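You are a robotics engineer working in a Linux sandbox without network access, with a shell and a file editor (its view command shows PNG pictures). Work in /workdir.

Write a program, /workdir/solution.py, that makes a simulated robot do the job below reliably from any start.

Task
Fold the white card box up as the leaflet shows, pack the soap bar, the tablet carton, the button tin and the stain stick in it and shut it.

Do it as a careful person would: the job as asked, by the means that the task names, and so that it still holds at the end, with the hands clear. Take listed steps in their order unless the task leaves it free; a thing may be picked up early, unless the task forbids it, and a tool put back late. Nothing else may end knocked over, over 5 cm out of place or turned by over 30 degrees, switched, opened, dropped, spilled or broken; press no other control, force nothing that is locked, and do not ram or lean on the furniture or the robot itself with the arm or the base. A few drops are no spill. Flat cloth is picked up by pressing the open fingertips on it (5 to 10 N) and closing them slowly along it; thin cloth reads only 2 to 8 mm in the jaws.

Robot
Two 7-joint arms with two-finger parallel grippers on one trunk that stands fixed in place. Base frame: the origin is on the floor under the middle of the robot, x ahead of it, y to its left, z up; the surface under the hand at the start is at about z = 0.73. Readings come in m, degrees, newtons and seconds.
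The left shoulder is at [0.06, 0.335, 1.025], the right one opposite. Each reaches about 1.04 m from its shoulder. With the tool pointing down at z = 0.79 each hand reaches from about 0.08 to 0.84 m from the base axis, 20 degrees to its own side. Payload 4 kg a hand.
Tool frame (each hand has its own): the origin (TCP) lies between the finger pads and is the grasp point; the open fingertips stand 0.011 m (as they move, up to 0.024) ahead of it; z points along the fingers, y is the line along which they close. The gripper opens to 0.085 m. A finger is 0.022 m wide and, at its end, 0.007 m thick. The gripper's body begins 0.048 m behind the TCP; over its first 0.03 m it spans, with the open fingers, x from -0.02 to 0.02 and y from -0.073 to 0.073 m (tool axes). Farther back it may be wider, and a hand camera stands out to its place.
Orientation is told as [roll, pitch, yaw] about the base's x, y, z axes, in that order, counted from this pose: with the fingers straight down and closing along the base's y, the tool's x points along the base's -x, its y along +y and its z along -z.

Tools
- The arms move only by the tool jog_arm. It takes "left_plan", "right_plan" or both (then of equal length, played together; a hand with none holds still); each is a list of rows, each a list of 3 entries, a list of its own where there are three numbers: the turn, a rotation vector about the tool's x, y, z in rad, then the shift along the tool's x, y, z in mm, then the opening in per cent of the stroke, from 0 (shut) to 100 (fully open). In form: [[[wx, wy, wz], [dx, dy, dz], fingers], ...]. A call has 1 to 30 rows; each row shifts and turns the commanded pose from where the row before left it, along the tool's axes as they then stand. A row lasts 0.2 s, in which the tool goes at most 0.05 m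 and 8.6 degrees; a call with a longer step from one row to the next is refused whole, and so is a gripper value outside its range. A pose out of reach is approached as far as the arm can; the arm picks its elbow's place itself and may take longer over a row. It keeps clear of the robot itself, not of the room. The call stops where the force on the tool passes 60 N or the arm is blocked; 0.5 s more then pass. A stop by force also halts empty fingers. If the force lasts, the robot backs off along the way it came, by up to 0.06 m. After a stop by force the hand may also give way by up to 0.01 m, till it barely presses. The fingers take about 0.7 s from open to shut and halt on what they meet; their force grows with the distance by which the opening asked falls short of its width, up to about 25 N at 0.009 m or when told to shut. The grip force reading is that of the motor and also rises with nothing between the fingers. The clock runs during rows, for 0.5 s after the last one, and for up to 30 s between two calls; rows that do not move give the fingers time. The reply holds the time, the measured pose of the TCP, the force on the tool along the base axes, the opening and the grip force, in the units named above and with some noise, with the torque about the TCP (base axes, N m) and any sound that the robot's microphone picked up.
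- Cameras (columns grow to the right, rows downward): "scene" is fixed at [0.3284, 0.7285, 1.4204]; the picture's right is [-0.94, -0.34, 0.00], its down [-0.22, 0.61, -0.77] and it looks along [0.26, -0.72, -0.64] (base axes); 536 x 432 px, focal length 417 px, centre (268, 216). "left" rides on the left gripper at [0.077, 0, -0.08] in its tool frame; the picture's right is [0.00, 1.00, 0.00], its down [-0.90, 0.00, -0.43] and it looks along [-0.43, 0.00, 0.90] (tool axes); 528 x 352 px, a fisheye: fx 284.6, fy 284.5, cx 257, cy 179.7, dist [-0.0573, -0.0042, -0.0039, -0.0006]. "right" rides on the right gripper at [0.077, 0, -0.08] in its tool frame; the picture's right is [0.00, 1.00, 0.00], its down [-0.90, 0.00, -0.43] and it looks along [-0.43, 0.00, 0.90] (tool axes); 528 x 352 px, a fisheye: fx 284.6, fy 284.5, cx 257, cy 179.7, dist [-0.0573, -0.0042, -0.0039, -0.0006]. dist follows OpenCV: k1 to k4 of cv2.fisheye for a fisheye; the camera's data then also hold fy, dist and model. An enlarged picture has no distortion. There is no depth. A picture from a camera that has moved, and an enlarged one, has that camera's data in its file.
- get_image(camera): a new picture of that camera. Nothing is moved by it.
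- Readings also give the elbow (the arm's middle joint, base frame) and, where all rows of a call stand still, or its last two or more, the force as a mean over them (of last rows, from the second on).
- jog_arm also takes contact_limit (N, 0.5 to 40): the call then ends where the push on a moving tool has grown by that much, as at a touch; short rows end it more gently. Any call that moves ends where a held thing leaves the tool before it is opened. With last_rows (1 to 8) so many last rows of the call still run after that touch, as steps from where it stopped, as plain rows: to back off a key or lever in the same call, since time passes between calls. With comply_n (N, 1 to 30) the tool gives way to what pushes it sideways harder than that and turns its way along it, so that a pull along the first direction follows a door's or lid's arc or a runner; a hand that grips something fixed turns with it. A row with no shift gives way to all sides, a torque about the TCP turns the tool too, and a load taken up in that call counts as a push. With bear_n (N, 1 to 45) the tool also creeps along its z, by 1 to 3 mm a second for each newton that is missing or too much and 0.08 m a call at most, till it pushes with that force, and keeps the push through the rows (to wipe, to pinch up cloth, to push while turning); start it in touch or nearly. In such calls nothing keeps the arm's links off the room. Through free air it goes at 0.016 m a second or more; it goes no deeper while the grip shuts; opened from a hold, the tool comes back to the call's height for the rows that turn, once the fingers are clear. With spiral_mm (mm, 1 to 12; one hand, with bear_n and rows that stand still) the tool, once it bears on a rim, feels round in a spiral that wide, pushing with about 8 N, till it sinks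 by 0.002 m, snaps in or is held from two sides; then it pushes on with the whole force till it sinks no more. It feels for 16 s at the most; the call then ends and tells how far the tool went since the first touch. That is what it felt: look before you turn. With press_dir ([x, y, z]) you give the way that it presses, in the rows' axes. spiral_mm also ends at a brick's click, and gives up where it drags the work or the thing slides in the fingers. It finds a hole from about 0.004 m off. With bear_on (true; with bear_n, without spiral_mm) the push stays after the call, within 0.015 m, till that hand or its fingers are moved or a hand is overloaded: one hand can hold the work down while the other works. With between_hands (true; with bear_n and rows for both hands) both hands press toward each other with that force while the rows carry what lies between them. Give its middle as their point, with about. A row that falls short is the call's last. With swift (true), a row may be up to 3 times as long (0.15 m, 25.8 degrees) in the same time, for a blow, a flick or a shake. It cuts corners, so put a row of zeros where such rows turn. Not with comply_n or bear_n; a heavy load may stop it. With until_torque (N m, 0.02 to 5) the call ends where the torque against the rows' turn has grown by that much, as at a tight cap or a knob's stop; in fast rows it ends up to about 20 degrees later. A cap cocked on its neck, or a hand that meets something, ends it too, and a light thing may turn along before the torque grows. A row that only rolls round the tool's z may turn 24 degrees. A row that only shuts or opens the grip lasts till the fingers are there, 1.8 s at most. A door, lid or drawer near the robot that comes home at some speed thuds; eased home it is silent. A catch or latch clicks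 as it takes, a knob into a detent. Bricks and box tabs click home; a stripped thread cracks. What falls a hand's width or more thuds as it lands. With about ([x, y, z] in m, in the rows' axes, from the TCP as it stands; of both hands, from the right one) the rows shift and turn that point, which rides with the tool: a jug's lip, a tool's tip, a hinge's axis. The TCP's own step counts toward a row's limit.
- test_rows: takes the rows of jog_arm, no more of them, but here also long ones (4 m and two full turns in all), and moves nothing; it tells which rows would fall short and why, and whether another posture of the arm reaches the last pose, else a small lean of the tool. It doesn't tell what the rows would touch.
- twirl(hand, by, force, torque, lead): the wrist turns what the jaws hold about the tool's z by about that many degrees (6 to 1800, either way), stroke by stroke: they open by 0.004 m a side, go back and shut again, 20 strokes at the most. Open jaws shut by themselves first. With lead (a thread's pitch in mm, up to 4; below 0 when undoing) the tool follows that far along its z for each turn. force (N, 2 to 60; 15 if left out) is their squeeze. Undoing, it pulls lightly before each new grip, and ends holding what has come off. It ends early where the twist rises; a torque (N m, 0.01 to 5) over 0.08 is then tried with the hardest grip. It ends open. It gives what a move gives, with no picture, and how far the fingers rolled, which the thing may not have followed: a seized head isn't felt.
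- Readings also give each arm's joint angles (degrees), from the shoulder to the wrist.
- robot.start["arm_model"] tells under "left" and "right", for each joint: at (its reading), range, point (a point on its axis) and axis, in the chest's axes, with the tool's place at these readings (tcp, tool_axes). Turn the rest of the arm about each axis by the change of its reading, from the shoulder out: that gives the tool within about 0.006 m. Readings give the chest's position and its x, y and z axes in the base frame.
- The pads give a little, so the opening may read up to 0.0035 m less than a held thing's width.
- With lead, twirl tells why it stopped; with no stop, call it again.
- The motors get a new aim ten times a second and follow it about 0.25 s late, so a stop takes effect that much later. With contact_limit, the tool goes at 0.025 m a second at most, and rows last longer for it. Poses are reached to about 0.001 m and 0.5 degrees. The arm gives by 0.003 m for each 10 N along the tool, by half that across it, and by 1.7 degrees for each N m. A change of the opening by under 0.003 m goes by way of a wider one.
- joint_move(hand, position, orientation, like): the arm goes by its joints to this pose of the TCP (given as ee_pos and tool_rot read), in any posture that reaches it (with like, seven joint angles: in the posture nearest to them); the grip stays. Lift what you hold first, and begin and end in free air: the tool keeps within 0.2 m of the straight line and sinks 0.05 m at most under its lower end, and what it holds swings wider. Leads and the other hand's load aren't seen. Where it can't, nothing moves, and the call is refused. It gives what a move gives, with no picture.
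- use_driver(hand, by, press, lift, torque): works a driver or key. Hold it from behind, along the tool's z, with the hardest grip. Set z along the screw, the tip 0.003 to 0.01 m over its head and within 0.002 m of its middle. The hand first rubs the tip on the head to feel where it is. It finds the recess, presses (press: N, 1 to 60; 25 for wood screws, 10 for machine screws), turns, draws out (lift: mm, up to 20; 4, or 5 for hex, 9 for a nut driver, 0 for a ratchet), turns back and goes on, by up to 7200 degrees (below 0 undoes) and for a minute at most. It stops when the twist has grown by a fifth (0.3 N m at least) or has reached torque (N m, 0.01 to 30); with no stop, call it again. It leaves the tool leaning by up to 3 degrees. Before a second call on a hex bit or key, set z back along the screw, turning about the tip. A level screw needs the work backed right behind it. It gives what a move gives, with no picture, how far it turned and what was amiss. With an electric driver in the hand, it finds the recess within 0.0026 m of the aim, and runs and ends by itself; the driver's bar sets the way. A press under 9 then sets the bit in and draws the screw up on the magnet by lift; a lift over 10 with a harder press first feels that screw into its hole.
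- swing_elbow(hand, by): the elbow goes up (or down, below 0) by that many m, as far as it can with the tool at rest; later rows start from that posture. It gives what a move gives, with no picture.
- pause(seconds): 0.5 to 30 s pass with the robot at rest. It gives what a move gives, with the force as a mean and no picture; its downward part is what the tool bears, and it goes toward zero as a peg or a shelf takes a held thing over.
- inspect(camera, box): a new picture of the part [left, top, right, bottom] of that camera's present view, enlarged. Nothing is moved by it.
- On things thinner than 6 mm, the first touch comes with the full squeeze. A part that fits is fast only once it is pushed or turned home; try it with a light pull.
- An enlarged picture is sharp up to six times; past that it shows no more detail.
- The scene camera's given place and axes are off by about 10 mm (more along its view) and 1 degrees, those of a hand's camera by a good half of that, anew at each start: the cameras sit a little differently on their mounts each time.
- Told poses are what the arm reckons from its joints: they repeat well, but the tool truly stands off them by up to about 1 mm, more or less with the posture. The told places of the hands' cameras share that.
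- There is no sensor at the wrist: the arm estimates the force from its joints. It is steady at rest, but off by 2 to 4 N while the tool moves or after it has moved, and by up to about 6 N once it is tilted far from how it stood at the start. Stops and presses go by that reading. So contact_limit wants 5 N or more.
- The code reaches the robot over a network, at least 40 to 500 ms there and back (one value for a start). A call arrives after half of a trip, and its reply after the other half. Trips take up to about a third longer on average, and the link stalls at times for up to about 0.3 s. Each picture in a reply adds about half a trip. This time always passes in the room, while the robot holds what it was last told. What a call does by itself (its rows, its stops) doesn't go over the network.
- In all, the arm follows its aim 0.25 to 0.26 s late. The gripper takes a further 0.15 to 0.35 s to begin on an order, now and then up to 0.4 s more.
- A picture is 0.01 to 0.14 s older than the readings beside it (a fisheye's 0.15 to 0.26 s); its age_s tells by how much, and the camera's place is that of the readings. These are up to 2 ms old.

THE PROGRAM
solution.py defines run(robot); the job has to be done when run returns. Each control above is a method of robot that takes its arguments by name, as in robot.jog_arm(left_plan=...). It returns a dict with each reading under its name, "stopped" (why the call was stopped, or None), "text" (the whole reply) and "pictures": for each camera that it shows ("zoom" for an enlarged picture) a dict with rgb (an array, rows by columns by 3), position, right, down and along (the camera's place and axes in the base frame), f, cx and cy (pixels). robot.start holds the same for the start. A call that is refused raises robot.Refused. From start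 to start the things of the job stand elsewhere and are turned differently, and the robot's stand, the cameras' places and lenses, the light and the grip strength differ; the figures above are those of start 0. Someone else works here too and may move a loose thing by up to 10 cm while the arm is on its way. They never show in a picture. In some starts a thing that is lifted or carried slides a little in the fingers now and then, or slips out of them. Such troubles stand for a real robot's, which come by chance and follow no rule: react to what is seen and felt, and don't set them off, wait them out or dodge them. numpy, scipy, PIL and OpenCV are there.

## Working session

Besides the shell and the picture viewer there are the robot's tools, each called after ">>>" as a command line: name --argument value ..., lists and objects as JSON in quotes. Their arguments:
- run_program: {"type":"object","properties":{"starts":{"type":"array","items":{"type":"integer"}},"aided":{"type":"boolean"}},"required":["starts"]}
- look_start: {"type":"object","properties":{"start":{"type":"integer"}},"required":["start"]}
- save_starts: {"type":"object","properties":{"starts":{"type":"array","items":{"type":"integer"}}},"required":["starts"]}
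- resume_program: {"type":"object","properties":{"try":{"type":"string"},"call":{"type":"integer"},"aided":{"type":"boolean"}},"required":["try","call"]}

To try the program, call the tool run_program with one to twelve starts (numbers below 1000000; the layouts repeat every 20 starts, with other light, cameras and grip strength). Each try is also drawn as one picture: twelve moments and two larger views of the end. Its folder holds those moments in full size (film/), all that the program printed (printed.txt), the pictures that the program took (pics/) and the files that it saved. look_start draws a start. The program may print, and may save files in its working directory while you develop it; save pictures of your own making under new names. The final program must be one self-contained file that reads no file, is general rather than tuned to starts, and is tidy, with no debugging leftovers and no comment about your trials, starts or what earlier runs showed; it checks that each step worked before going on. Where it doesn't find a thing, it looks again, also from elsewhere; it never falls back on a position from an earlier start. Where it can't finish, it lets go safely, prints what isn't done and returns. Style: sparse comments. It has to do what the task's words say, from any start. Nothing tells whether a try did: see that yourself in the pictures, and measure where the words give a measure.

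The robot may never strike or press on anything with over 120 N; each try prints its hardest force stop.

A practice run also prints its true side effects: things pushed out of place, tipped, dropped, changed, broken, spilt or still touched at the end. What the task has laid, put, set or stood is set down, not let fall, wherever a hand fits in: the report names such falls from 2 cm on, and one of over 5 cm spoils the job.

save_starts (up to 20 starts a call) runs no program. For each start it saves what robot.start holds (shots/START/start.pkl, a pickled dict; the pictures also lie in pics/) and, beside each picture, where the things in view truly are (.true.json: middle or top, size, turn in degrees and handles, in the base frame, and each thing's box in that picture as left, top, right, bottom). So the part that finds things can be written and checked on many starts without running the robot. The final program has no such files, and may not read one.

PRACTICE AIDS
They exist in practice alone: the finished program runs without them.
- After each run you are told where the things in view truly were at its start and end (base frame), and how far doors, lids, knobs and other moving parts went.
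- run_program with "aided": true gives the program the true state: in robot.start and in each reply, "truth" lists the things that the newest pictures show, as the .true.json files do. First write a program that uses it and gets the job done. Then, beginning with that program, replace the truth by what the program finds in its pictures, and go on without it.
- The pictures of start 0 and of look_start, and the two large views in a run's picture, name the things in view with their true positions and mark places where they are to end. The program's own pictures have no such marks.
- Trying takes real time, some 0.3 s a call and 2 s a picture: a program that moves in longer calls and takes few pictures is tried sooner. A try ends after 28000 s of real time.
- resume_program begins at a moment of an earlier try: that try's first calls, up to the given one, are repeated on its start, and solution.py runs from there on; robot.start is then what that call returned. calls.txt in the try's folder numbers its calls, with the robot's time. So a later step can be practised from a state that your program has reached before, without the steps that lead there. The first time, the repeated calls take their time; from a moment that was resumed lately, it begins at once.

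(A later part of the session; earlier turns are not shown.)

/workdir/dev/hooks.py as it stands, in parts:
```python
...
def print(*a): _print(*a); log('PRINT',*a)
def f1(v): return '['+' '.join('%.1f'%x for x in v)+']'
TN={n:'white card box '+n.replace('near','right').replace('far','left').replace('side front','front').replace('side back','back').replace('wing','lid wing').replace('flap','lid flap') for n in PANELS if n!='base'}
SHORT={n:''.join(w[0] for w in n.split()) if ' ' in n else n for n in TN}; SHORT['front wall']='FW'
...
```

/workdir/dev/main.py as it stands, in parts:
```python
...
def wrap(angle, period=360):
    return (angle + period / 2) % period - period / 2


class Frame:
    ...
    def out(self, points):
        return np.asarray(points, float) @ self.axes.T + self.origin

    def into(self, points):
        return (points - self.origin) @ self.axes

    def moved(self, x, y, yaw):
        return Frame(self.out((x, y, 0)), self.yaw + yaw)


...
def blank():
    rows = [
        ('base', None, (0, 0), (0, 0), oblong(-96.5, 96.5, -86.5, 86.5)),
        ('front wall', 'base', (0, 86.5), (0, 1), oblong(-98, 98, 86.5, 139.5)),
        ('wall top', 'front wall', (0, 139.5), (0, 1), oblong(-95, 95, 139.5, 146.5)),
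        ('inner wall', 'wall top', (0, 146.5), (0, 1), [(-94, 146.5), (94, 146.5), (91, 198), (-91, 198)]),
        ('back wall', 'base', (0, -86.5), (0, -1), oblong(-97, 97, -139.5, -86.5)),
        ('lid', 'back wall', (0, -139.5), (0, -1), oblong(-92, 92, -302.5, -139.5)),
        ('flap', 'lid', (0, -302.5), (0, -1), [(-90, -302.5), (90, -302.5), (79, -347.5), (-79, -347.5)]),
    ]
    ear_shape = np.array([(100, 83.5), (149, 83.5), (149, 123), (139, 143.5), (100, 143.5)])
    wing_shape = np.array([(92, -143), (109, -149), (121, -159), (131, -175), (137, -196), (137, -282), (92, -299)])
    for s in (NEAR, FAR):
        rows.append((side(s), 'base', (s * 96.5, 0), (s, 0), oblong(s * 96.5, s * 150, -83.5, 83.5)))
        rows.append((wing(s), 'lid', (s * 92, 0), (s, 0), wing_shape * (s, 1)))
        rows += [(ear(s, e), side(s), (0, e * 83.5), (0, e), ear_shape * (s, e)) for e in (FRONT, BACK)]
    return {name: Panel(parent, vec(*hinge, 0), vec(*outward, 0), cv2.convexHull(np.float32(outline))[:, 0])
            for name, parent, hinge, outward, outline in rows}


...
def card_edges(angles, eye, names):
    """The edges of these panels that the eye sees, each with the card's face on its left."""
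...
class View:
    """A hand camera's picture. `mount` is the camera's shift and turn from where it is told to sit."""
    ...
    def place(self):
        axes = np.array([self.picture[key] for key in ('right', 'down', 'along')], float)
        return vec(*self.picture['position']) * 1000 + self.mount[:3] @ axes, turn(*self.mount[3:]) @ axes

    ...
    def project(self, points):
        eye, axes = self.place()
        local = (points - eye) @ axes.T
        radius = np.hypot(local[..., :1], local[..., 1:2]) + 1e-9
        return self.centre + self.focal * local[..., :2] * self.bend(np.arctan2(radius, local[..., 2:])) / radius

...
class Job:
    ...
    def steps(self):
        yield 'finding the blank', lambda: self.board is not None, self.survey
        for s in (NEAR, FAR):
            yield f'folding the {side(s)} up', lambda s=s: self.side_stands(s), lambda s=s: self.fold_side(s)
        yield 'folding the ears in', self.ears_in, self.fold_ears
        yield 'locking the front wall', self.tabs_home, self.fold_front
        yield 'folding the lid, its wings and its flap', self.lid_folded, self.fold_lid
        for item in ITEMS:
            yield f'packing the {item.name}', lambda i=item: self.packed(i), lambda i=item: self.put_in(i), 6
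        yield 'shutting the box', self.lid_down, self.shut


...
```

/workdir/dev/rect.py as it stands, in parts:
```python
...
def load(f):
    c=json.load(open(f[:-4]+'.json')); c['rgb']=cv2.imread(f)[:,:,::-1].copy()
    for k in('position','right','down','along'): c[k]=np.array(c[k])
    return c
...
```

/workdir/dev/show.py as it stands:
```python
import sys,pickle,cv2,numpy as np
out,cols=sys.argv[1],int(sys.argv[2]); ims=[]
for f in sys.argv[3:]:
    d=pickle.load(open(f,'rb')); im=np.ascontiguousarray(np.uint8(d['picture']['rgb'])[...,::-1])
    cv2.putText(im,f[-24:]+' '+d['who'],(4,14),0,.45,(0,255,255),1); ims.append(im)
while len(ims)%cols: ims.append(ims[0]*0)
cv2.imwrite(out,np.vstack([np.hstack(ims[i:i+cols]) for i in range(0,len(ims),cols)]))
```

```bash
cd /workdir; for s in 100 101 116 113 106 119; do echo == $s; grep " fold_side" runs/018_start$s/log.txt | sed -n 2,5p | cut -c1-170; grep " fold_side" runs/018_start$s/log.txt | sed -n 9,11p | cut -c1-170; grep -m1 -B1 "^     ns .* true" runs/018_start$s/log.txt >/dev/null; done; python3 dev/show.py v/a.png 2 runs/018_start100/v029.pkl runs/018_start100/v028.pkl runs/018_start100/v039.pkl 2>/dev/null; ls runs/018_start100 runs/018_start100/film
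```

```text
== 100
     #31 fold_side l[0.4 48.1 2.8] e[0.3 0.2 18.8] F[-10.4 7.1 33.7] w0.0 
     #32 fold_side r[-168.3 -34.8 -6.6] e[-0.1 -0.1 1.7] F[-2.4 0.0 -1.9] w0.0 
     #33 fold_side r[-148.3 -34.9 24.0] e[-1.1 -0.3 1.0] F[-2.6 -0.4 -2.1] w0.0 
     #34 fold_side r[-71.1 -34.6 9.6] e[-0.8 0.1 1.0] F[-1.2 0.9 -1.1] w0.0 
     #47 fold_side r[-169.0 -35.6 -7.2] e[-0.8 -0.9 1.1] F[-2.0 -0.3 -0.9] w0.0 
     #48 fold_side r[-148.3 -34.8 24.5] e[-1.0 -0.1 1.5] F[-2.5 -0.3 -3.3] w0.0 
     #49 fold_side r[-70.9 -35.2 8.8] e[-0.5 -0.5 0.2] F[-2.8 -0.6 -1.3] w0.0 
== 101
     #31 fold_side l[0.7 48.4 2.6] e[0.6 0.4 18.6] F[-11.1 4.8 31.6] w0.0 
     #32 fold_side r[-168.7 -34.5 -7.7] e[-0.3 0.2 0.6] F[0.6 -1.8 2.5] w0.0 
     #33 fold_side r[-147.3 -34.8 23.7] e[0.2 -0.2 0.7] F[0.0 -1.7 -1.1] w0.0 
     #34 fold_side r[-70.5 -34.4 9.5] e[-0.0 0.3 0.9] F[-0.9 0.0 0.2] w0.0 
     #47 fold_side r[-169.2 -34.5 -7.7] e[-0.8 0.2 0.6] F[-0.6 -1.1 1.8] w0.0 
     #48 fold_side r[-151.4 -35.8 20.8] e[-3.6 -1.1 -2.1] F[-6.6 -0.9 -4.2] w0.0 ns=28
     #49 fold_side r[-74.5 -34.1 18.0] e[-4.0 0.4 9.4] F[-10.1 -5.7 14.9] w0.0 ns=141 nsfe=-10 nsbe=-10
== 116
     #31 fold_side l[0.1 47.5 2.4] e[0.0 -0.4 18.4] F[-9.8 6.4 36.6] w0.0 
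     #32 fold_side r[-168.3 -34.4 -5.8] e[-0.2 0.3 2.5] F[0.7 -1.2 2.6] w0.0 
     #33 fold_side r[-150.8 -35.9 23.2] e[-3.4 -1.2 0.2] F[-4.0 -4.3 -3.1] w0.0 ns=30
     #34 fold_side r[-71.4 -32.8 21.3] e[-1.4 1.8 12.6] F[-6.7 -7.4 21.5] w0.0 ns=143 nsfe=-16 nsbe=-16
     #53 fold_side l[167.9 35.4 -6.2] e[-0.6 0.4 0.2] F[0.3 1.1 0.1] w0.0 ns=87 nsbe=-14
     #54 fold_side l[150.2 38.0 25.4] e[2.4 3.0 0.6] F[5.1 0.2 -1.6] w0.0 ns=87 nsbe=-14 fs=36
     #55 fold_side l[76.6 35.8 25.5] e[5.6 1.0 15.0] F[5.4 2.3 16.6] w0.0 ns=87 nsbe=-14 fs=143 fsfe=-15 fsbe=-15
== 113
     #30 fold_side l[0.3 48.3 2.6] e[0.2 0.4 18.6] F[-11.8 5.0 37.4] w0.0 
     #31 fold_side r[-166.8 -34.8 -9.8] e[1.4 0.0 -1.5] F[-1.0 1.2 -1.4] w0.0 
     #32 fold_side r[-150.6 -36.2 18.7] e[-3.1 -1.4 -4.2] F[-8.0 -0.3 -3.3] w0.0 ns=28
     #33 fold_side r[-72.5 -33.7 19.9] e[-2.4 0.9 11.2] F[-13.5 -4.2 19.5] w0.0 ns=144 nsfe=-18 nsbe=-18
     #52 fold_side l[168.2 36.9 -8.8] e[-0.3 1.9 -2.0] F[-1.9 -0.6 1.3] w0.0 nsbe=-34
     #53 fold_side l[151.1 38.7 23.7] e[3.4 3.7 -0.7] F[3.5 0.3 -1.4] w0.0 nsbe=-34 fs=38
     #54 fold_side l[79.7 35.8 24.0] e[8.6 1.1 14.0] F[6.0 1.7 19.9] w0.0 nsbe=-34 fs=143 fsfe=-16 fsbe=-16
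== 106
     #32 fold_side l[0.2 47.8 2.8] e[0.1 -0.0 18.7] F[-8.0 1.3 46.2] w0.0 
     #33 fold_side r[-167.1 -35.5 -7.8] e[1.2 -0.6 0.5] F[0.2 -0.3 -0.5] w0.0 
     #34 fold_side r[-150.0 -35.4 21.0] e[-2.5 -0.5 -1.9] F[-5.6 -1.2 -2.8] w0.0 ns=32
     #35 fold_side r[-74.0 -33.6 22.6] e[-3.7 1.0 14.0] F[-11.2 -8.6 20.9] w0.0 ns=145 nsfe=-20 nsbe=-20
     #54 fold_side l[167.9 34.3 -6.4] e[-0.6 -0.7 0.7] F[-0.6 -0.8 2.1] w0.0 nsfe=-35 nsbe=-35
     #55 fold_side l[150.6 36.9 26.4] e[2.7 1.8 2.4] F[7.0 0.3 1.6] w0.0 nsbe=-35 fs=37
     #56 fold_side l[77.3 34.6 24.5] e[6.4 -0.4 14.9] F[5.0 -0.8 21.4] w0.0 nsbe=-35 fs=144 fsfe=-17 fsbe=-17
== 119
     #28 fold_side l[-1.0 47.8 2.7] e[-1.0 -0.2 18.7] F[-6.5 3.9 49.9] w0.0 
     #29 fold_side r[-168.0 -35.2 -9.3] e[0.2 -0.3 -1.0] F[-0.1 0.2 1.5] w0.0 
     #30 fold_side r[-150.0 -35.9 20.1] e[-2.5 -1.0 -2.8] F[-5.1 0.9 -1.3] w0.0 ns=33
     #31 fold_side r[-76.0 -35.3 19.9] e[-5.6 -0.8 11.3] F[-14.4 -10.4 25.9] w0.0 ns=147 nsfe=-23 nsbe=-23
     #50 fold_side l[167.7 34.0 -8.2] e[-0.7 -0.9 -1.1] F[-0.1 0.6 -0.3] w0.0 nsfe=-40 nsbe=-40
     #51 fold_side l[151.0 36.3 24.2] e[3.3 1.4 0.1] F[6.3 0.8 -2.1] w0.0 nsbe=-40 fs=37
     #52 fold_side l[78.5 34.8 23.1] e[7.5 0.0 13.4] F[8.3 3.3 22.3] w0.0 nsbe=-40 fs=145 fsfe=-20 fsbe=-20
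runs/018_start100:
calls.txt
film
film.png
log.txt
mark_finding_the_blank.json
mark_folding_the_near_side_up.json
pics
printed.txt
solution.py
v003.pkl
v006.pkl
v008.pkl
v013.pkl
v015.pkl
v018.pkl
v020.pkl
v024.pkl
v028.pkl
v039.pkl
v043.pkl
v054.pkl
v058.pkl
v069.pkl

runs/018_start100/film:
00_0s.png
01_12s.png
02_24s.png
03_40s.png
04_52s.png
05_64s.png
06_84s.png
07_95s.png
08_110s.png
09_123s.png
10_142s.png
11_152s.png
```

View /workdir/runs/018_start100/film.png

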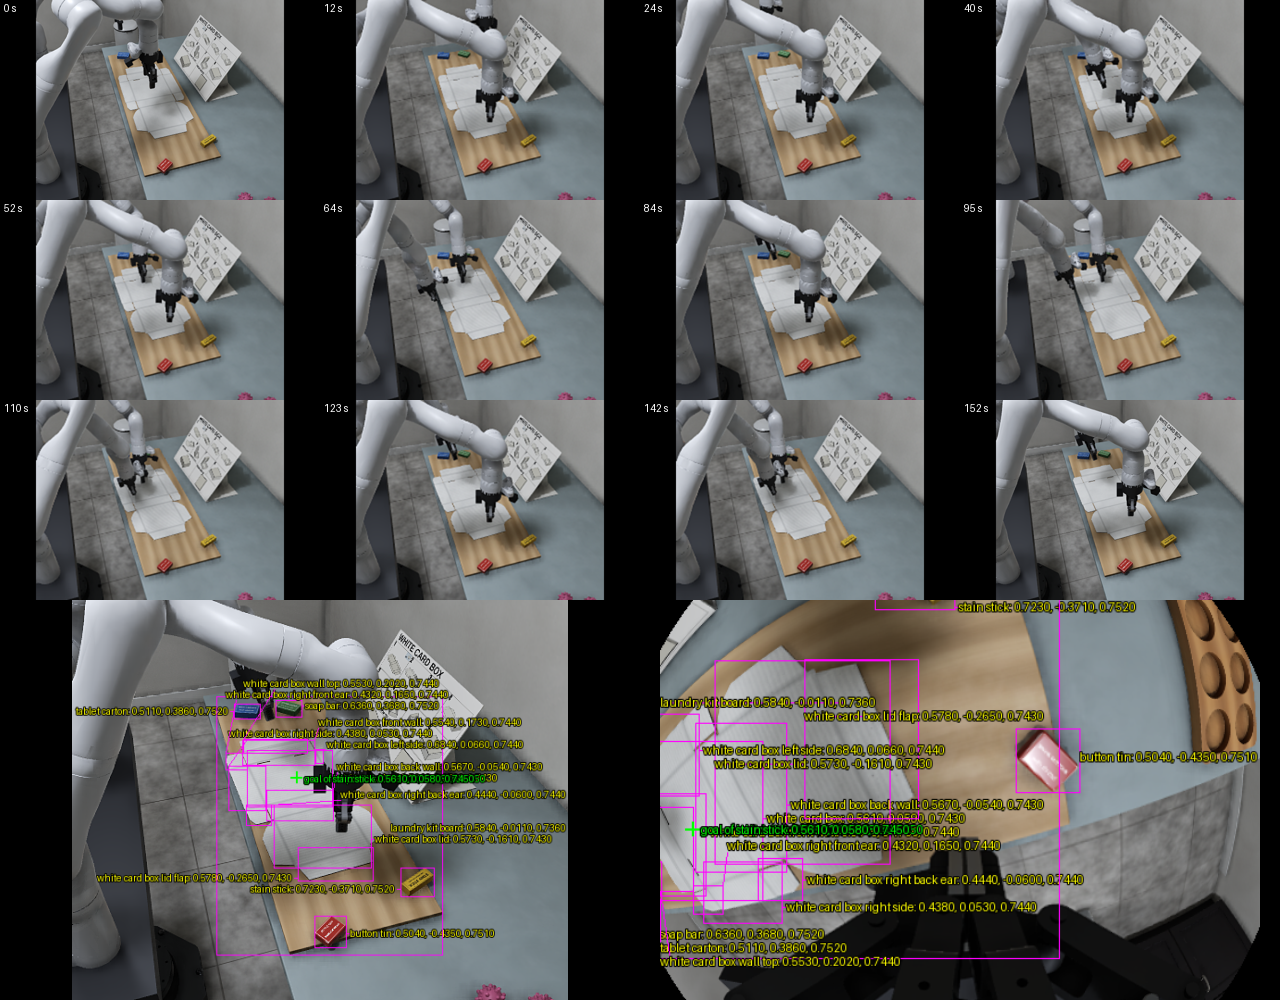

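```bash
cd /workdir; for s in 101 102 105 106 109 110 115 116 118 119; do echo == $s; grep -v "^     #" runs/018_start$s/log.txt | grep -E -B1 "CHEAT|mounts|!!|PRINT" | grep -v -E "^--|ns 4. .*true 0|changed by as much|^STEP|no longer|not to be seen" | cut -c1-110 | awk '{printf "%s |", $0} END{print ""}' | sed 's/  */ /g' | cut -c1-1500; done
```

```text
== 101
 mounts [-1.5 2.7 8.4 0.4 0.1 -0.4] [-0.4 1.0 -4.7 -0.1 -0.2 -0.1] sup 0.95 0.96 0.95 0.88 0.94 0.94 board [- | CHEAT angle | CHEAT angle | fs 108 (0.36) true 0? | CHEAT angle | fs 107 (0.35) true 0? | CHEAT angle | #161 t=348 look sup 0.94 moved [9.2 5.1 1.1] err [0.3 0.2 0.5 -0.5] wt=79 iw=100 fsbe=94 | !! #163 ['heard: click, click'] | nw 13 (0.63) true 3 | CHEAT angle | nw 106 (0.66) true 94 | CHEAT angle | bw 31 (0.66) true 51? | CHEAT angle | flap 58 (0.54) true 63 | CHEAT angle | soap bar [164.3 283.7] yaw 153 floor 0 misfit 1.9 err [0.4 -2.3 -1.9] | soap bar [164.3 283.3] yaw 153 floor 0 misfit 1.9 err [0.7 -3.0 -1.8] | soap bar [164.3 283.6] yaw 152 floor 0 misfit 1.9 err [0.0 -2.2 -2.0] | soap bar [164.6 283.7] yaw 153 floor 0 misfit 1.9 err [0.2 -1.5 -1.8] | soap bar [164.2 283.7] yaw 153 floor 0 misfit 1.9 err [0.5 -2.5 -1.8] | button tin [168.7 -392.1] yaw 167 floor 0 misfit 1.3 err [0.5 1.2 -1.4] | CHEAT lost | stain stick [75.9 -499.9] yaw 96 floor 0 misfit 0.7 err [0.9 0.1 -1.2] | CHEAT lost | #351 t=747 look sup 0.95 moved [0.9 -9.0 -0.5] err [0.9 -9.0 0.0 -0.5] wt=83 iw=97 nw=94 | CHEAT pose | lid 88 (0.97) true 91 |PRINT The box is folded, packed and shut. |
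== 102
 mounts [-2.3 0.4 6.4 0.0 -0.2 -0.3] [1.6 2.5 0.9 -0.1 0.0 -0.4] sup 0.97 0.97 0.95 0.89 0.97 0.97 board [0.0 | CHEAT angle | fs 107 (0.43) true 0? | CHEAT angle | #135 t=299 look sup 0.96 moved [6.1 2.5 0.9] err [0.2 -2.4 0.1 -0.1] wt=79 iw=100 nsbe=93 | !! #137 ['heard: click, click'] | bw 29 (0.69) true 51? | CHEAT angle | flap 58 (0.52) true 63 | CHEAT angle | stain stick [102.4 -490.4] yaw 9 floor 0 misfit 1.4 err [0.2 -0.5 1.4] | stain stick [102.0 -490.6] yaw 9 floor 0 misfit 1.3 err [0.1 -0.6 1.3] | stain stick [102.1 -490.5] yaw 9 floor 0 misfit 1.2 err [0.2 -0.5 1.4] | stain stick [102.9 -490.0] yaw 9 floor 0 misfit 1.3 err [0.2 -0.1 1.3] | stain stick [101.5 -490.5] yaw 9 floor 0 misfit 1.1 err [0.2 -0.7 1.1] | stain stick [103.0 -490.2] yaw 9 floor 0 misfit 1.1 err [0.1 -0.5 1.3] | #296 t=610 look sup 0.66 moved [0.9 0.4 -0.0] err [0.9 -0.2 0.1 0.1] wt=87 flap=63 nw=93 nsbe=93 |PRINT Stopped: packing the stain stick did not work. Not done: packing the stain stick; shutting the box. |
== 105
 mounts [0.5 -4.3 9.5 0.4 -0.1 -0.2] [0.1 0.2 3.1 -0.0 0.9 0.3] sup 0.96 0.96 0.96 0.90 0.96 0.95 board [-6.2 | CHEAT angle | fs 106 (0.41) true 0? | CHEAT angle | #137 t=291 look sup 0.95 moved [8.4 1.8 1.3] err [0.1 -1.7 0.1 -0.0] wt=80 iw=99 fsbe=93 | !! #139 ['heard: click, click'] | nw 107 (0.65) true 92 | CHEAT angle | #189 t=408 look sup 0.56 moved [27.3 2.1 -0.1] err [27.9 1.5 0.1 0.2] flap=63 fw=93 | CHEAT pose | bw 29 (0.68) true 51? | CHEAT angle | flap 58 (0.45) true 63 | CHEAT angle | soap bar [52.7 291.6] yaw 154 floor 0 misfit 1.4 err [0.6 -1.5 0.3] | tablet carton [171.3 266.8] yaw 114 floor 0 misfit 0.6 err [0.8 0.7 -0.2] | #252 t=522 look sup 0.69 moved [-0.2 -0.3 0.1] err [0.2 -0.2 0.0 0.3] flap=63 fw=93 | #270 t=550 look sup 0.68 moved [0.1 0.5 -0.0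] err [0.3 0.3 0.0 0.3] flap=63 fw=93 | #288 t=576 look sup 0.65 moved [-0.1 -0.0 0.1] err [0.2 0.3 0.0 0.3] flap=63 fw=93 | #306 t=604 look sup 0.67 moved [0.1 -0.0 -0.1] err [0.3 0.3 0.0 0.3] flap=63 fw=93 | #324 t=632 look sup 0.57 moved [27.4 0.1 -0.2] err [27.7 1.0 0.0 0.1] flap=63 fw=93 | CHEAT pose | #342 t=660 look sup 0.57 moved [27.3 0.5 0.1] err [27.3 1.0 0.0 0.1] flap=63 fw=93 | CHEAT pose |PRINT Stopped: packing the stain stick did not work. Not done: packing the stain stick; shutting the box. |
== 106
 mounts [1.9 2.2 -8.6 0.5 -0.2 -0.4] [-2.3 -1.2 -9.1 0.5 0.1 -0.7] sup 0.95 0.97 0.96 0.91 0.96 0.96 board [- | CHEAT angle | ns 23 (0.51) true 92 | CHEAT angle | fs 105 (0.40) true 0? | CHEAT angle | ns -90 (-0.32) true 90 | CHEAT angle | #136 t=292 look sup 0.96 moved [8.9 4.3 1.7] err [-1.0 -1.0 -0.2 -0.0] wt=79 iw=100 fsbe=95 | !! #138 ['heard: click, click'] | #158 t=343 look sup 0.55 moved [27.8 3.5 -0.0] err [26.1 2.5 -0.2 0.2] wt=85 bw=51 lid=2 fw=94 fsbe=95 | CHEAT pose | soap bar [94.1 283.8] yaw 74 floor 0 misfit 1.6 err [0.0 -1.0 -0.4] | tablet carton [-64.5 291.2] yaw 16 floor 0 misfit 0.7 err [-1.8 -0.8 0.4] | #222 t=461 look sup 0.56 moved [19.7 0.5 0.1] err [19.9 1.0 0.0 0.4] wt=85 iw=94 flap=63 fw=94 | CHEAT pose | button tin [-124.0 -482.2] yaw 164 floor 0 misfit 1.5 err [0.0 -0.2 0.4] | #243 t=499 look sup 0.55 moved [19.6 0.5 0.4] err [19.6 0.5 0.0 0.4] wt=85 iw=94 flap=63 fw=94 | CHEAT pose | #261 t=525 look sup 0.56 moved [17.4 1.1 0.6] err [17.4 1.1 0.0 0.6] wt=85 iw=94 flap=63 fw=94 | CHEAT pose | CHEAT lost | #285 t=563 look sup 0.46 moved [0.0 0.0 0.0] err [0.0 0.0 0.0 0.0] wt=85 bw=32 flap=63 fw=94 fsbe=95 | #303 t=588 look sup 0.55 moved [18.1 0.4 0.1] err [18.1 0.4 0.0 0.1] wt=85 iw=94 flap=63 fw=94 | CHEAT pose | #321 t=616 look sup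 0.55 moved [16.9 1.1 0.8] err [16.9 1.1 0.0 0.8] wt=85 iw=94 flap=63 fw=94 | CHEAT pose | CHEAT lost | #345 t=654 look sup 0.49 moved [0.0 0.0 0.0] err [0.0 0.0 0.0 0.0] wt=85 bw=32 flap=63 fw=94 fsbe=95 | #365 t=684 
== 109
 mounts [0.6 -3.0 -1.6 -0.5 -0.3 0.2] [4.2 -6.8 0.9 -0.0 0.2 -0.8] sup 0.94 0.95 0.96 0.96 0.96 0.95 board [0 | ns 51 (0.76) true 0 | CHEAT angle | fs 53 (0.53) true 0? | CHEAT angle | #133 t=286 look sup 0.95 moved [8.5 2.8 1.3] err [-0.0 -2.0 -0.3 -0.3] wt=80 iw=99 fsbe=93 | !! #135 ['heard: click, click'] | nw 107 (0.59) true 90 | CHEAT angle | bw 30 (0.66) true 51? | CHEAT angle | flap 54 (0.45) true 63 | CHEAT angle | soap bar [146.8 238.6] yaw 152 floor 0 misfit 2.3 err [-0.6 -1.5 -0.2] | soap bar [146.9 239.8] yaw 152 floor 0 misfit 2.2 err [0.2 -1.5 0.0] | soap bar [148.0 240.2] yaw 152 floor 0 misfit 2.2 err [0.3 -1.2 0.3] | soap bar [146.9 239.9] yaw 152 floor 0 misfit 2.2 err [-0.1 -1.4 0.2] | soap bar [147.0 239.4] yaw 152 floor 0 misfit 2.2 err [0.2 -1.4 0.2] | soap bar [146.8 239.8] yaw 152 floor 0 misfit 2.2 err [-0.3 -1.7 -0.1] | #235 t=493 look sup 0.60 moved [0.3 0.3 0.1] err [0.8 1.2 -0.3 0.2] wt=86 iw=93 flap=63 fw=93 |PRINT Stopped: packing the soap bar did not work. Not done: packing the soap bar; packing the tablet carton; p |
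== 110
 mounts [0.7 4.0 -1.0 0.2 0.2 0.3] [4.7 -1.8 5.2 0.7 0.0 -0.1] sup 0.92 0.95 0.95 0.94 0.87 0.94 board [-0.0 | CHEAT angle | fs 106 (0.34) true 0? | CHEAT angle | nsbe -90 (-0.04) true 93 | CHEAT angle | #138 t=312 look sup 0.95 moved [9.8 1.7 0.6] err [0.5 -2.9 -0.1 -0.3] wt=79 iw=100 fsbe=94 | !! #140 ['heard: click, click'] | bw 28 (0.71) true 52? | CHEAT angle | flap 55 (0.51) true 64 | CHEAT angle | button tin [-121.2 -424.4] yaw 66 floor 0 misfit 1.5 err [-0.9 1.2 -0.6] | CHEAT lost | stain stick [2.7 -489.6] yaw 15 floor 0 misfit 1.1 err [-0.3 2.4 -1.2] | CHEAT lost | stain stick [2.9 -490.0] yaw 15 floor 0 misfit 1.2 err [-0.1 2.0 -1.3] | CHEAT lost | stain stick [2.5 -490.0] yaw 15 floor 0 misfit 1.0 err [-0.5 2.0 -1.1] | CHEAT lost | stain stick [3.1 -490.0] yaw 15 floor 0 misfit 1.1 err [0.1 2.0 -1.1] | CHEAT lost | stain stick [3.0 -489.9] yaw 15 floor 0 misfit 1.1 err [0.0 2.1 -1.0] | CHEAT lost | stain stick [2.7 -489.8] yaw 15 floor 0 misfit 1.1 err [-0.3 2.2 -1.1] | CHEAT lost | #339 t=744 look sup 0.36 moved [0.0 0.0 0.0] err [0.0 0.0 0.0 0.0] wt=86 bw=32 flap=64 fw=94 fsbe=94 |PRINT Stopped: packing the stain stick did not work. Not done: packing the stain stick; shutting the box. |
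== 115
 mounts [-5.4 -5.4 0.8 -0.5 0.2 0.6] [2.1 5.0 1.3 -0.2 0.6 -0.3] sup 0.96 0.96 0.96 0.90 0.97 0.96 board [0.1 | ns 52 (0.72) true 0 | CHEAT angle | fs 53 (0.55) true 0? | CHEAT angle | #138 t=296 look sup 0.96 moved [7.2 1.8 0.9] err [-0.7 -2.0 0.4 0.1] wt=79 iw=100 nsbe=93 | !! #140 ['heard: click, click'] | nw 107 (0.68) true 91 | CHEAT angle | bw 30 (0.68) true 52? | CHEAT angle | flap 57 (0.48) true 63 | CHEAT angle | soap bar [34.7 39.7] yaw 91 floor 3 misfit 1.4 err [0.6 -0.5 0.2] | soap bar [35.6 40.6] yaw 93 floor 3 misfit 2.0 err [1.4 0.3 2.0] | soap bar [34.6 39.7] yaw 92 floor 3 misfit 1.5 err [0.0 -0.9 1.3] | soap bar [34.6 39.5] yaw 92 floor 3 misfit 1.4 err [0.1 -0.5 0.9] | soap bar [34.8 39.9] yaw 91 floor 3 misfit 1.4 err [0.6 -0.2 0.8] | soap bar [34.6 39.8] yaw 91 floor 3 misfit 1.3 err [0.4 -0.3 0.4] |PRINT Stopped: packing the soap bar did not work. Not done: packing the soap bar; packing the tablet carton; p |
== 116
 mounts [0.4 1.8 -8.0 0.7 -0.8 -0.3] [2.9 -5.7 -11.4 -0.3 0.2 0.4] sup 0.96 0.97 0.96 0.93 0.91 0.96 board [0 | CHEAT angle | fs 106 (0.41) true 0? | CHEAT angle | #134 t=321 look sup 0.96 moved [9.3 2.3 0.9] err [0.2 -0.0 0.1 -0.1] wt=79 iw=100 nsbe=93 fsbe=93 | !! #136 ['heard: click, click'] | nw 104 (0.66) true 93 | CHEAT angle | bw 30 (0.79) true 52? | CHEAT angle | flap 51 (0.69) true 64 | CHEAT angle | soap bar [-35.0 210.7] yaw 63 floor 0 misfit 2.4 err [-0.6 1.6 -0.5] | soap bar [-34.9 210.4] yaw 63 floor 0 misfit 2.4 err [-0.3 1.5 -0.8] | soap bar [-34.6 210.4] yaw 63 floor 0 misfit 2.4 err [-0.5 1.3 -0.4] | soap bar [-35.1 210.4] yaw 63 floor 0 misfit 2.3 err [-0.7 1.0 -0.4] | tablet carton [-10.8 334.2] yaw 158 floor 0 misfit 2.0 err [-1.1 2.7 0.3] | tablet carton [-11.8 334.1] yaw 158 floor 0 misfit 2.3 err [-1.3 2.6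 1.0] | tablet carton [-11.1 333.2] yaw 158 floor 0 misfit 2.2 err [-1.5 1.7 0.2] | button tin [87.0 -534.4] yaw 179 floor -6 misfit 2.5 err [-0.2 2.3 0.4] | !! #266 ['stopped in row 2 (right hand): the held thing left the tool; the commanded pose is now the measur |PRINT packing the button tin: stopped in row 2 (right hand): the held thing left the tool; the commanded pose | button tin [85.7 -535.9] yaw 179 floor -6 misfit 2.4 err [-0.0 2.0 0.7] | stain stick [88.7 -468.6] yaw 177 floor 0 misfit 0.8 err [0.6 0.3 0.4] | stain stick [89.3 -468.5] yaw 177 floor 0 misfit 0.8 err [0.9 0.3 0.5] | stain stick [89.7 -468.4] yaw 177 floor 0 misfit 0.8 err [1.
== 118
 mounts [4.0 10.1 -0.8 -0.3 -0.1 -0.1] [-2.2 -0.2 -6.6 -0.1 -0.4 -0.2] sup 0.91 0.96 0.95 0.90 0.88 0.95 boar | ns 6 (0.81) true 0 | CHEAT angle | fs 107 (0.36) true 0? | CHEAT angle | #130 t=291 look sup 0.95 moved [6.4 1.7 -0.0] err [-0.2 -1.1 0.0 -0.5] wt=79 iw=100 nsbe=93 fsbe=93 | !! #132 ['heard: click, click'] | bw 30 (0.75) true 52? | CHEAT angle | flap 53 (0.47) true 64 | CHEAT angle | soap bar [-185.7 241.3] yaw 57 floor 0 misfit 1.3 err [0.2 -0.5 -1.2] | #263 t=601 look sup 0.96 moved [0.4 -11.6 0.1] err [-0.1 -11.5 0.0 -0.3] lid=93 flap=87 | CHEAT pose | lid 90 (0.95) true 93 |PRINT The box is folded, packed and shut. |
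== 119
 mounts [3.8 1.9 3.3 -0.7 -0.4 0.4] [-4.3 -1.3 1.8 0.4 0.2 0.6] sup 0.93 0.96 0.95 0.90 0.96 0.94 board [0.0 | CHEAT angle | fs 58 (0.37) true 0? | CHEAT angle | #131 t=285 look sup 0.94 moved [10.0 2.3 2.3] err [-0.8 -1.0 0.0 0.2] wt=80 iw=99 fsbe=93 | !! #133 ['heard: click, click'] | bw 30 (0.78) true 51? | CHEAT angle | flap 55 (0.62) true 63 | CHEAT angle | soap bar [50.1 322.5] yaw 94 floor 0 misfit 1.4 err [0.3 0.9 -0.3] | #240 t=496 look sup 0.61 moved [-0.3 0.2 -0.0] err [-0.3 1.0 0.0 -0.0] flap=63 nw=93 fw=94 | #258 t=524 look sup 0.64 moved [0.7 -0.1 -0.0] err [0.4 1.0 0.0 -0.0] flap=63 nw=93 fw=94 | #276 t=550 look sup 0.60 moved [-0.5 -0.0 -0.0] err [-0.1 0.9 0.0 -0.0] flap=63 nw=93 fw=94 | #294 t=577 look sup 0.62 moved [-0.1 -0.1 0.1] err [-0.2 0.9 0.0 0.1] flap=63 nw=93 fw=94 | #312 t=604 look sup 0.64 moved [0.4 0.1 -0.0] err [0.2 1.0 0.0 0.0] flap=63 nw=93 fw=94 | #330 t=632 look sup 0.65 moved [0.0 -0.2 0.1] err [0.2 0.8 0.0 0.1] flap=63 nw=93 fw=94 |PRINT Stopped: packing the stain stick did not work. Not done: packing the stain stick; shutting the box. |
```

```bash
cd /workdir; python3 - <<'E'
import glob,pickle
L=[]
for s in (101,102,109,110,115,116):
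    fs=[f for f in sorted(glob.glob(f'runs/018_start{s}/v*.pkl')) if pickle.load(open(f,'rb'))['who']=='pick']
    L+= [fs[0],fs[-1]]
import os
os.system('python3 dev/show.py v/a.png 3 '+' '.join(L))
E
```

```text
(no output)
```

View /workdir/v/a.png

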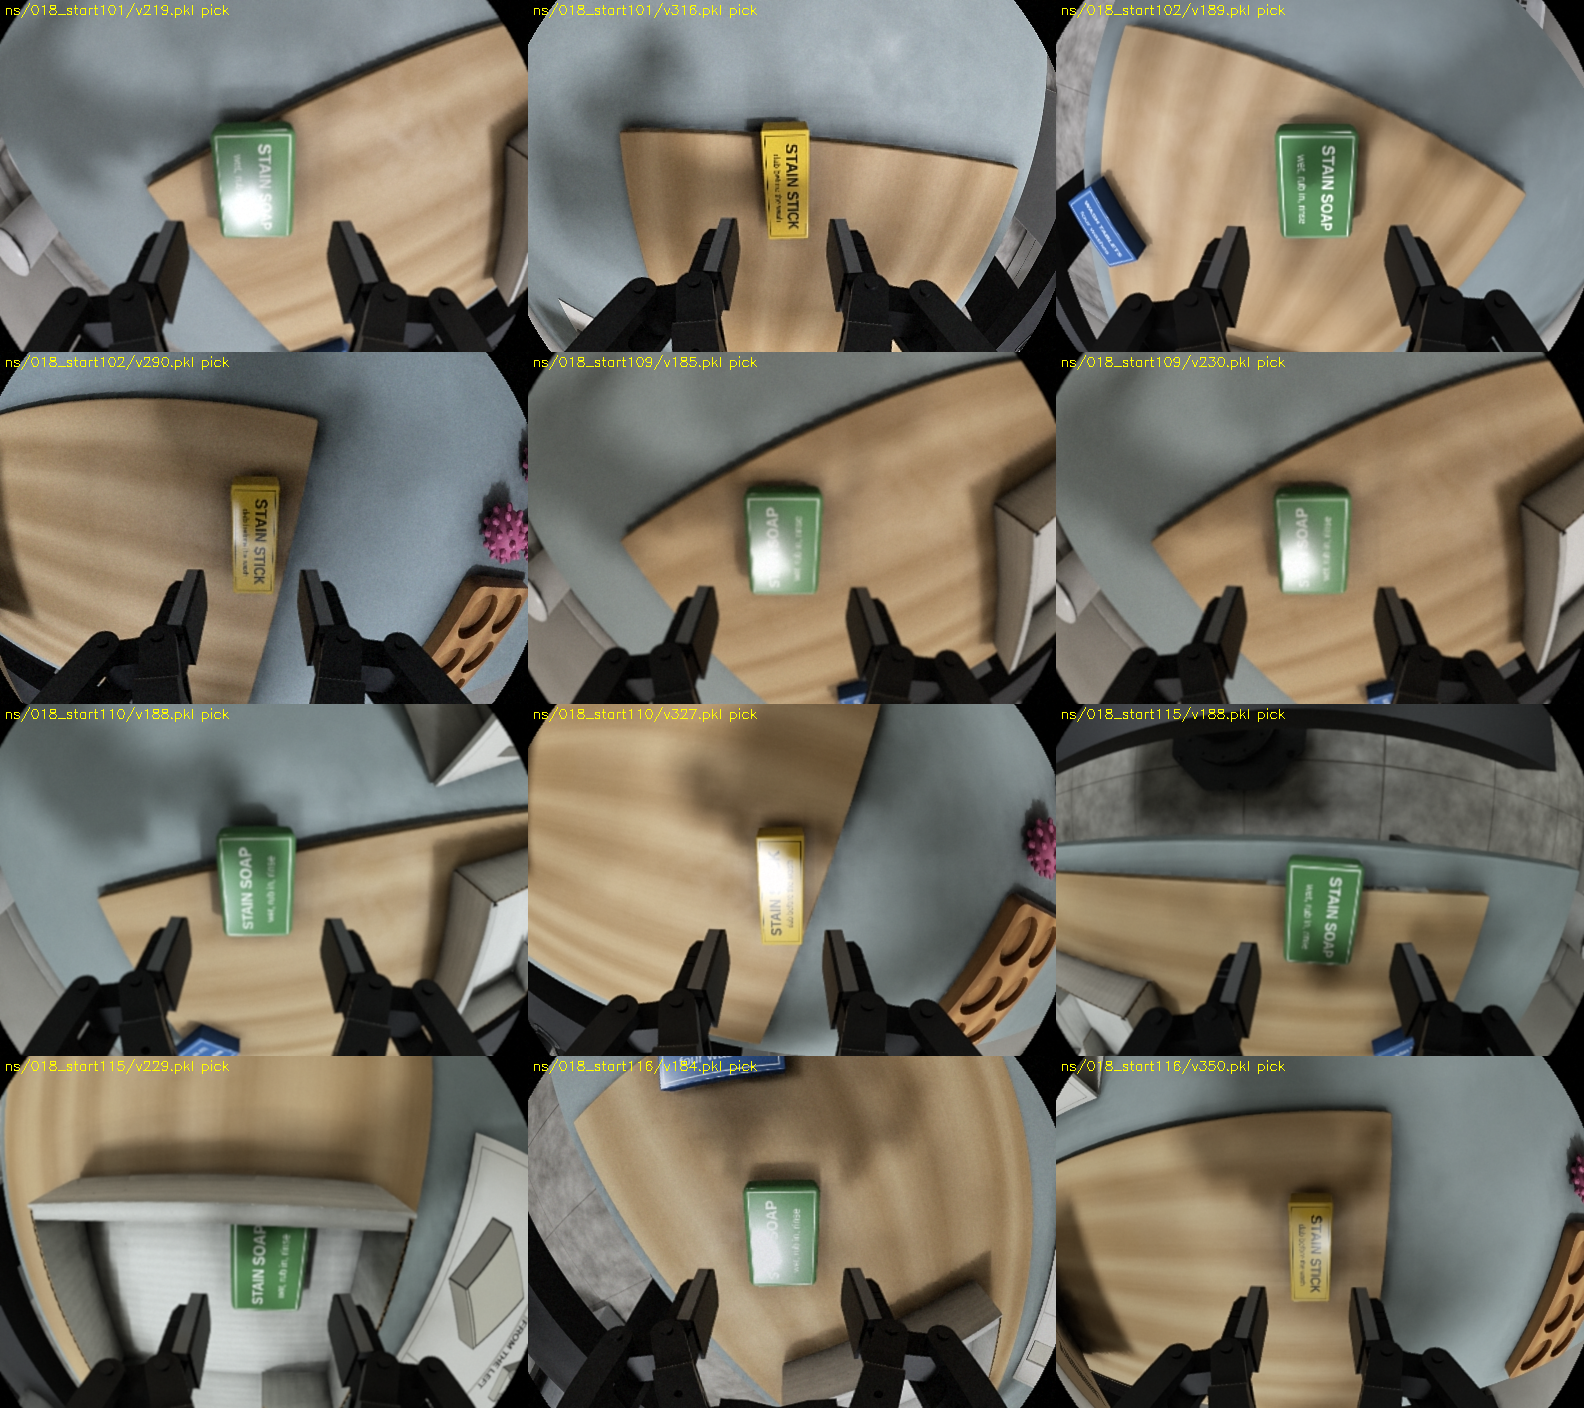

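```bash
cd /workdir; python3 - <<'E'
import os,glob,pickle
def near(s,n):
    fs=sorted(glob.glob(f'runs/018_start{s}/v*.pkl')); return min(fs,key=lambda f:abs(int(f[-7:-4])-n))
L=[near(*a) for a in [(106,40),(106,110),(106,158),(106,222),(105,189),(113,161),(113,238),(110,112),(110,339),(118,263),(101,351),(109,160)]]
os.system('python3 dev/show.py v/a.png 3 '+' '.join(L))
E
```

```text
(no output)
```

View /workdir/v/a.png

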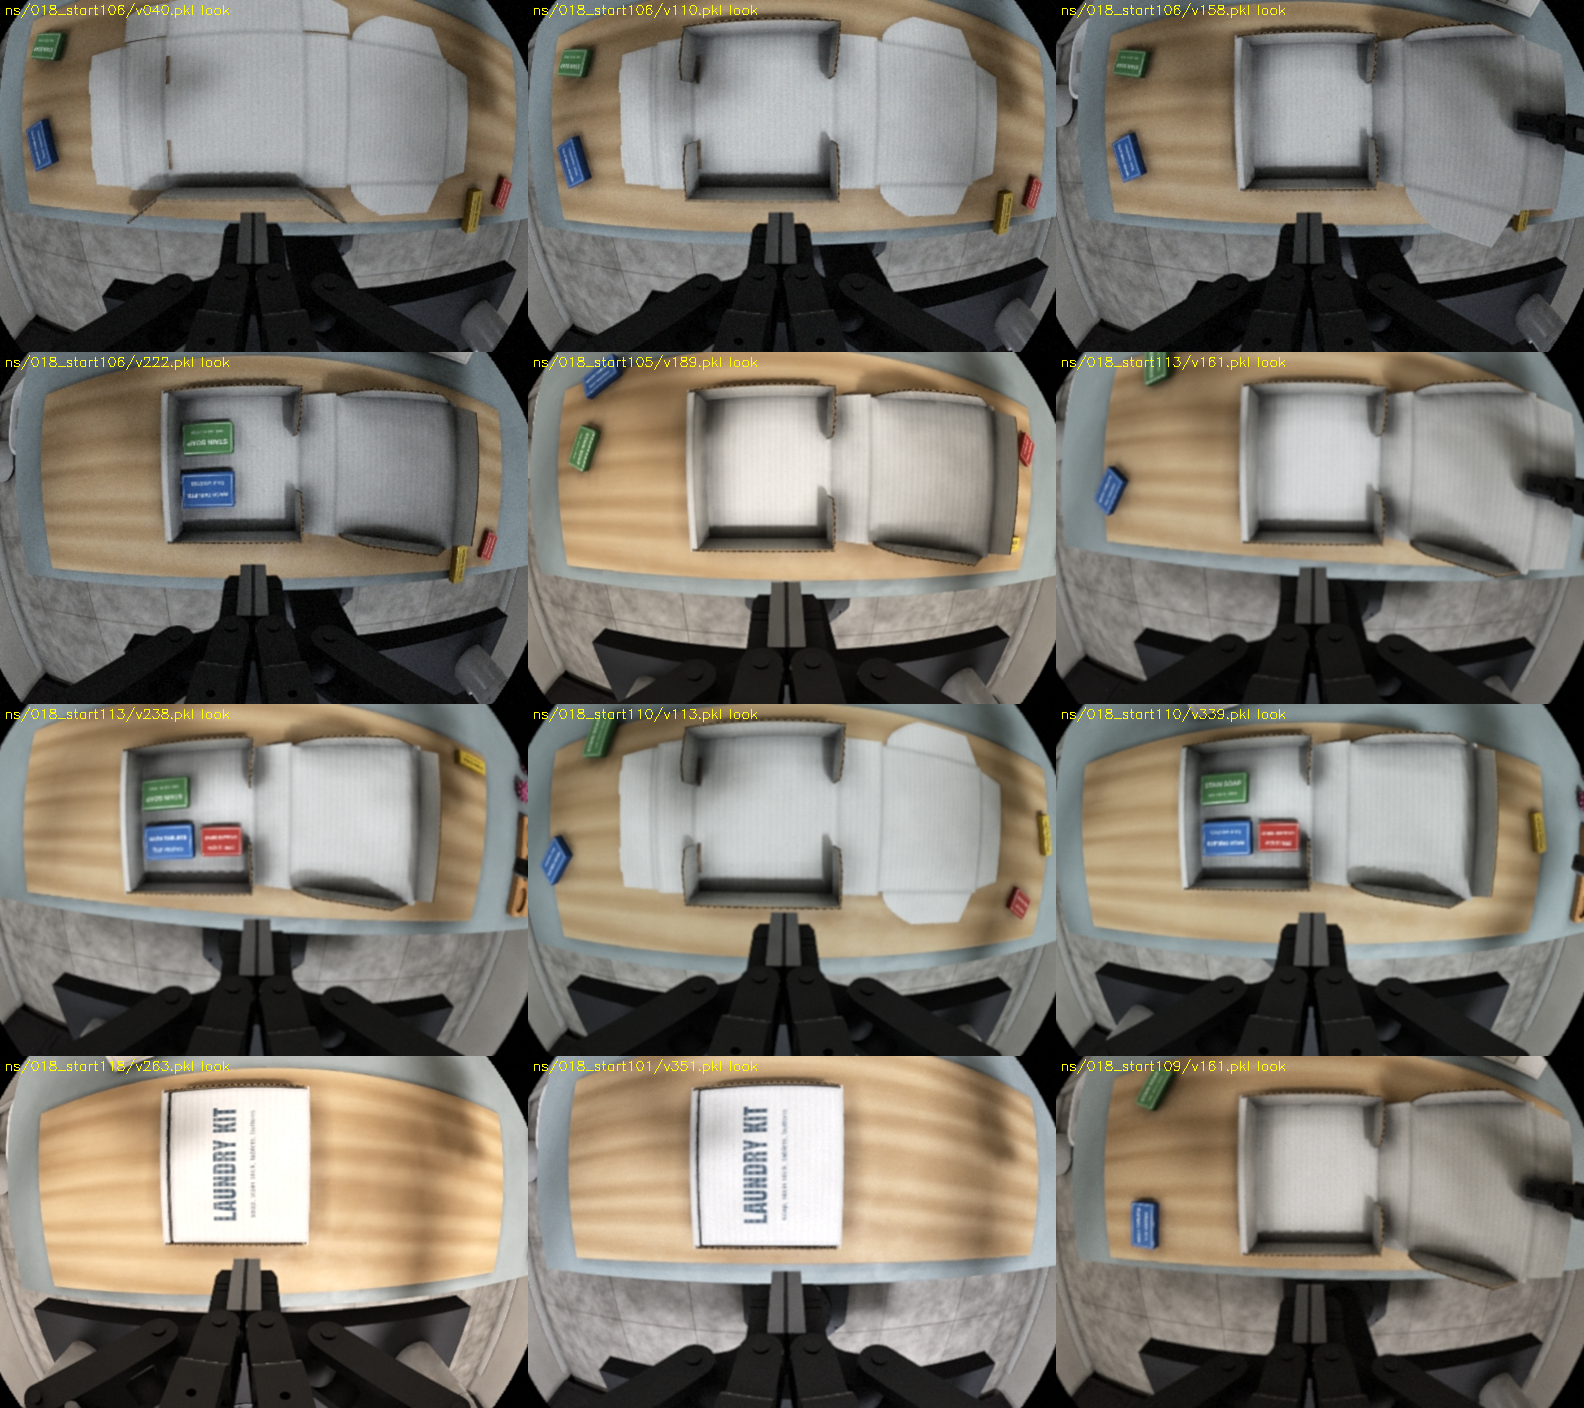

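```bash
cd /workdir; cat > dev/data.py <<'E'
import glob,pickle,sys,importlib.util,numpy as np,cv2
def load_main(p='/workdir/dev/main.py'):
    sp=importlib.util.spec_from_file_location('m',p); m=importlib.util.module_from_spec(sp); sp.loader.exec_module(m); return m
m=load_main()
TN={n:'white card box '+n.replace('near','right').replace('far','left').replace('side front','front').replace('side back','back').replace('wing','lid wing').replace('flap','lid flap') for n in m.PANELS if n!='base'}
def true_box(T,told):
    t=T.get('white card box')
    if t: 
        yaw=m.wrap(t['yaw']-180)
        for a in (TN['flap'],TN['lid']):
            if a in T and abs(T[TN['back wall']]['now'] if TN['back wall'] in T else 0)<60:
                d=np.subtract(t['centre'],T[a]['centre']); yaw=-np.degrees(np.arctan2(d[0],d[1])); break
        return m.Frame([t['centre'][0]*1000,t['centre'][1]*1000,742],yaw)
    if TN['wall top'] in T and TN['back wall'] in T:
        a,b=(np.array(T[TN[k]]['centre'])*1000 for k in('wall top','back wall')); d=a-b; f=m.Frame([*a[:2],742],-np.degrees(np.arctan2(d[0],d[1]))); return f.moved(0,-83.3,0)
def records(pattern='/workdir/runs/018_*'):
    R=[]
    for run in sorted(glob.glob(pattern)):
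        rs=[dict(pickle.load(open(f,'rb')),f=f) for f in sorted(glob.glob(run+'/v*.pkl'))]
        last={n:0 for n in TN}; mounts={}; white={}
        for d in rs:
            if d['step']!='finding the blank': mounts.setdefault(d['hand'],d['mount']); white=d['white']
        for d in rs:
            d['id']=run[-3:].strip('t')+':'+d['f'][-7:-4]
            for n,t in TN.items():
                if t in d['T']: last[n]=d['T'][t]['now']
            if TN['back wall'] not in d['T'] and TN['lid'] in d['T'] and 'white card box' in d['T']:
                z=d['T'][TN['lid']]['centre'][2]*1000-743.5; last['back wall']=float(np.degrees(np.arcsin(np.clip(z/134.5,0,1))))
            d['true']=dict(last,base=0); d['tbox']=true_box(d['T'],d['box']); d['white']=white or d['white']
            d['mount']=mounts.get(d['hand'],d['mount']); R.append(d)
    return R
def view(d):
    v=m.View(d['hand'],d['picture'],d['mount']); 
    if d['hand'] in d['white']: v.white=d['white'][d['hand']]
    return v
def bgr(d,k=1,crop=None):
    im=np.ascontiguousarray(np.uint8(d['picture']['rgb'])[...,::-1]); return cv2.resize(im,None,fx=k,fy=k,interpolation=cv2.INTER_CUBIC)
def dots(im,px,k,col=(255,0,255),r=1):
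    for x,y in px: cv2.circle(im,(int((x+.5)*k),int((y+.5)*k)),r,col,-1)
def sheet(ims,cols,out='/workdir/v/a.png'):
    ims=list(ims)
    while len(ims)%cols: ims.append(ims[0]*0)
    cv2.imwrite(out,np.vstack([np.hstack(ims[i:i+cols]) for i in range(0,len(ims),cols)]))
E
python3 - <<'E'
import sys; sys.path.insert(0,'dev')
from data import *
R=records(); print(len(R)); import collections; print(collections.Counter(d['who'] for d in R))
D={d['id']:d for d in R}; ims=[]
for i in ('106:110','113:161','110:339','105:189'):
    d=D[i]; v=view(d); k=3; im=bgr(d,k); b=d['tbox']
    e=m.card_edges(d['true'],b.into(v.place()[0]),m.PANELS); dots(im,v.project(b.out(e[0]))[::2],k)
    ims.append(im[20*k:240*k,(140)*k:(420)*k] if i!='113:161' else im[20*k:240*k,(220)*k:(500)*k])
sheet(ims,2)
E
```

```text
596
Counter({'look': 278, 'seek': 160, 'survey': 84, 'pick': 74})
```

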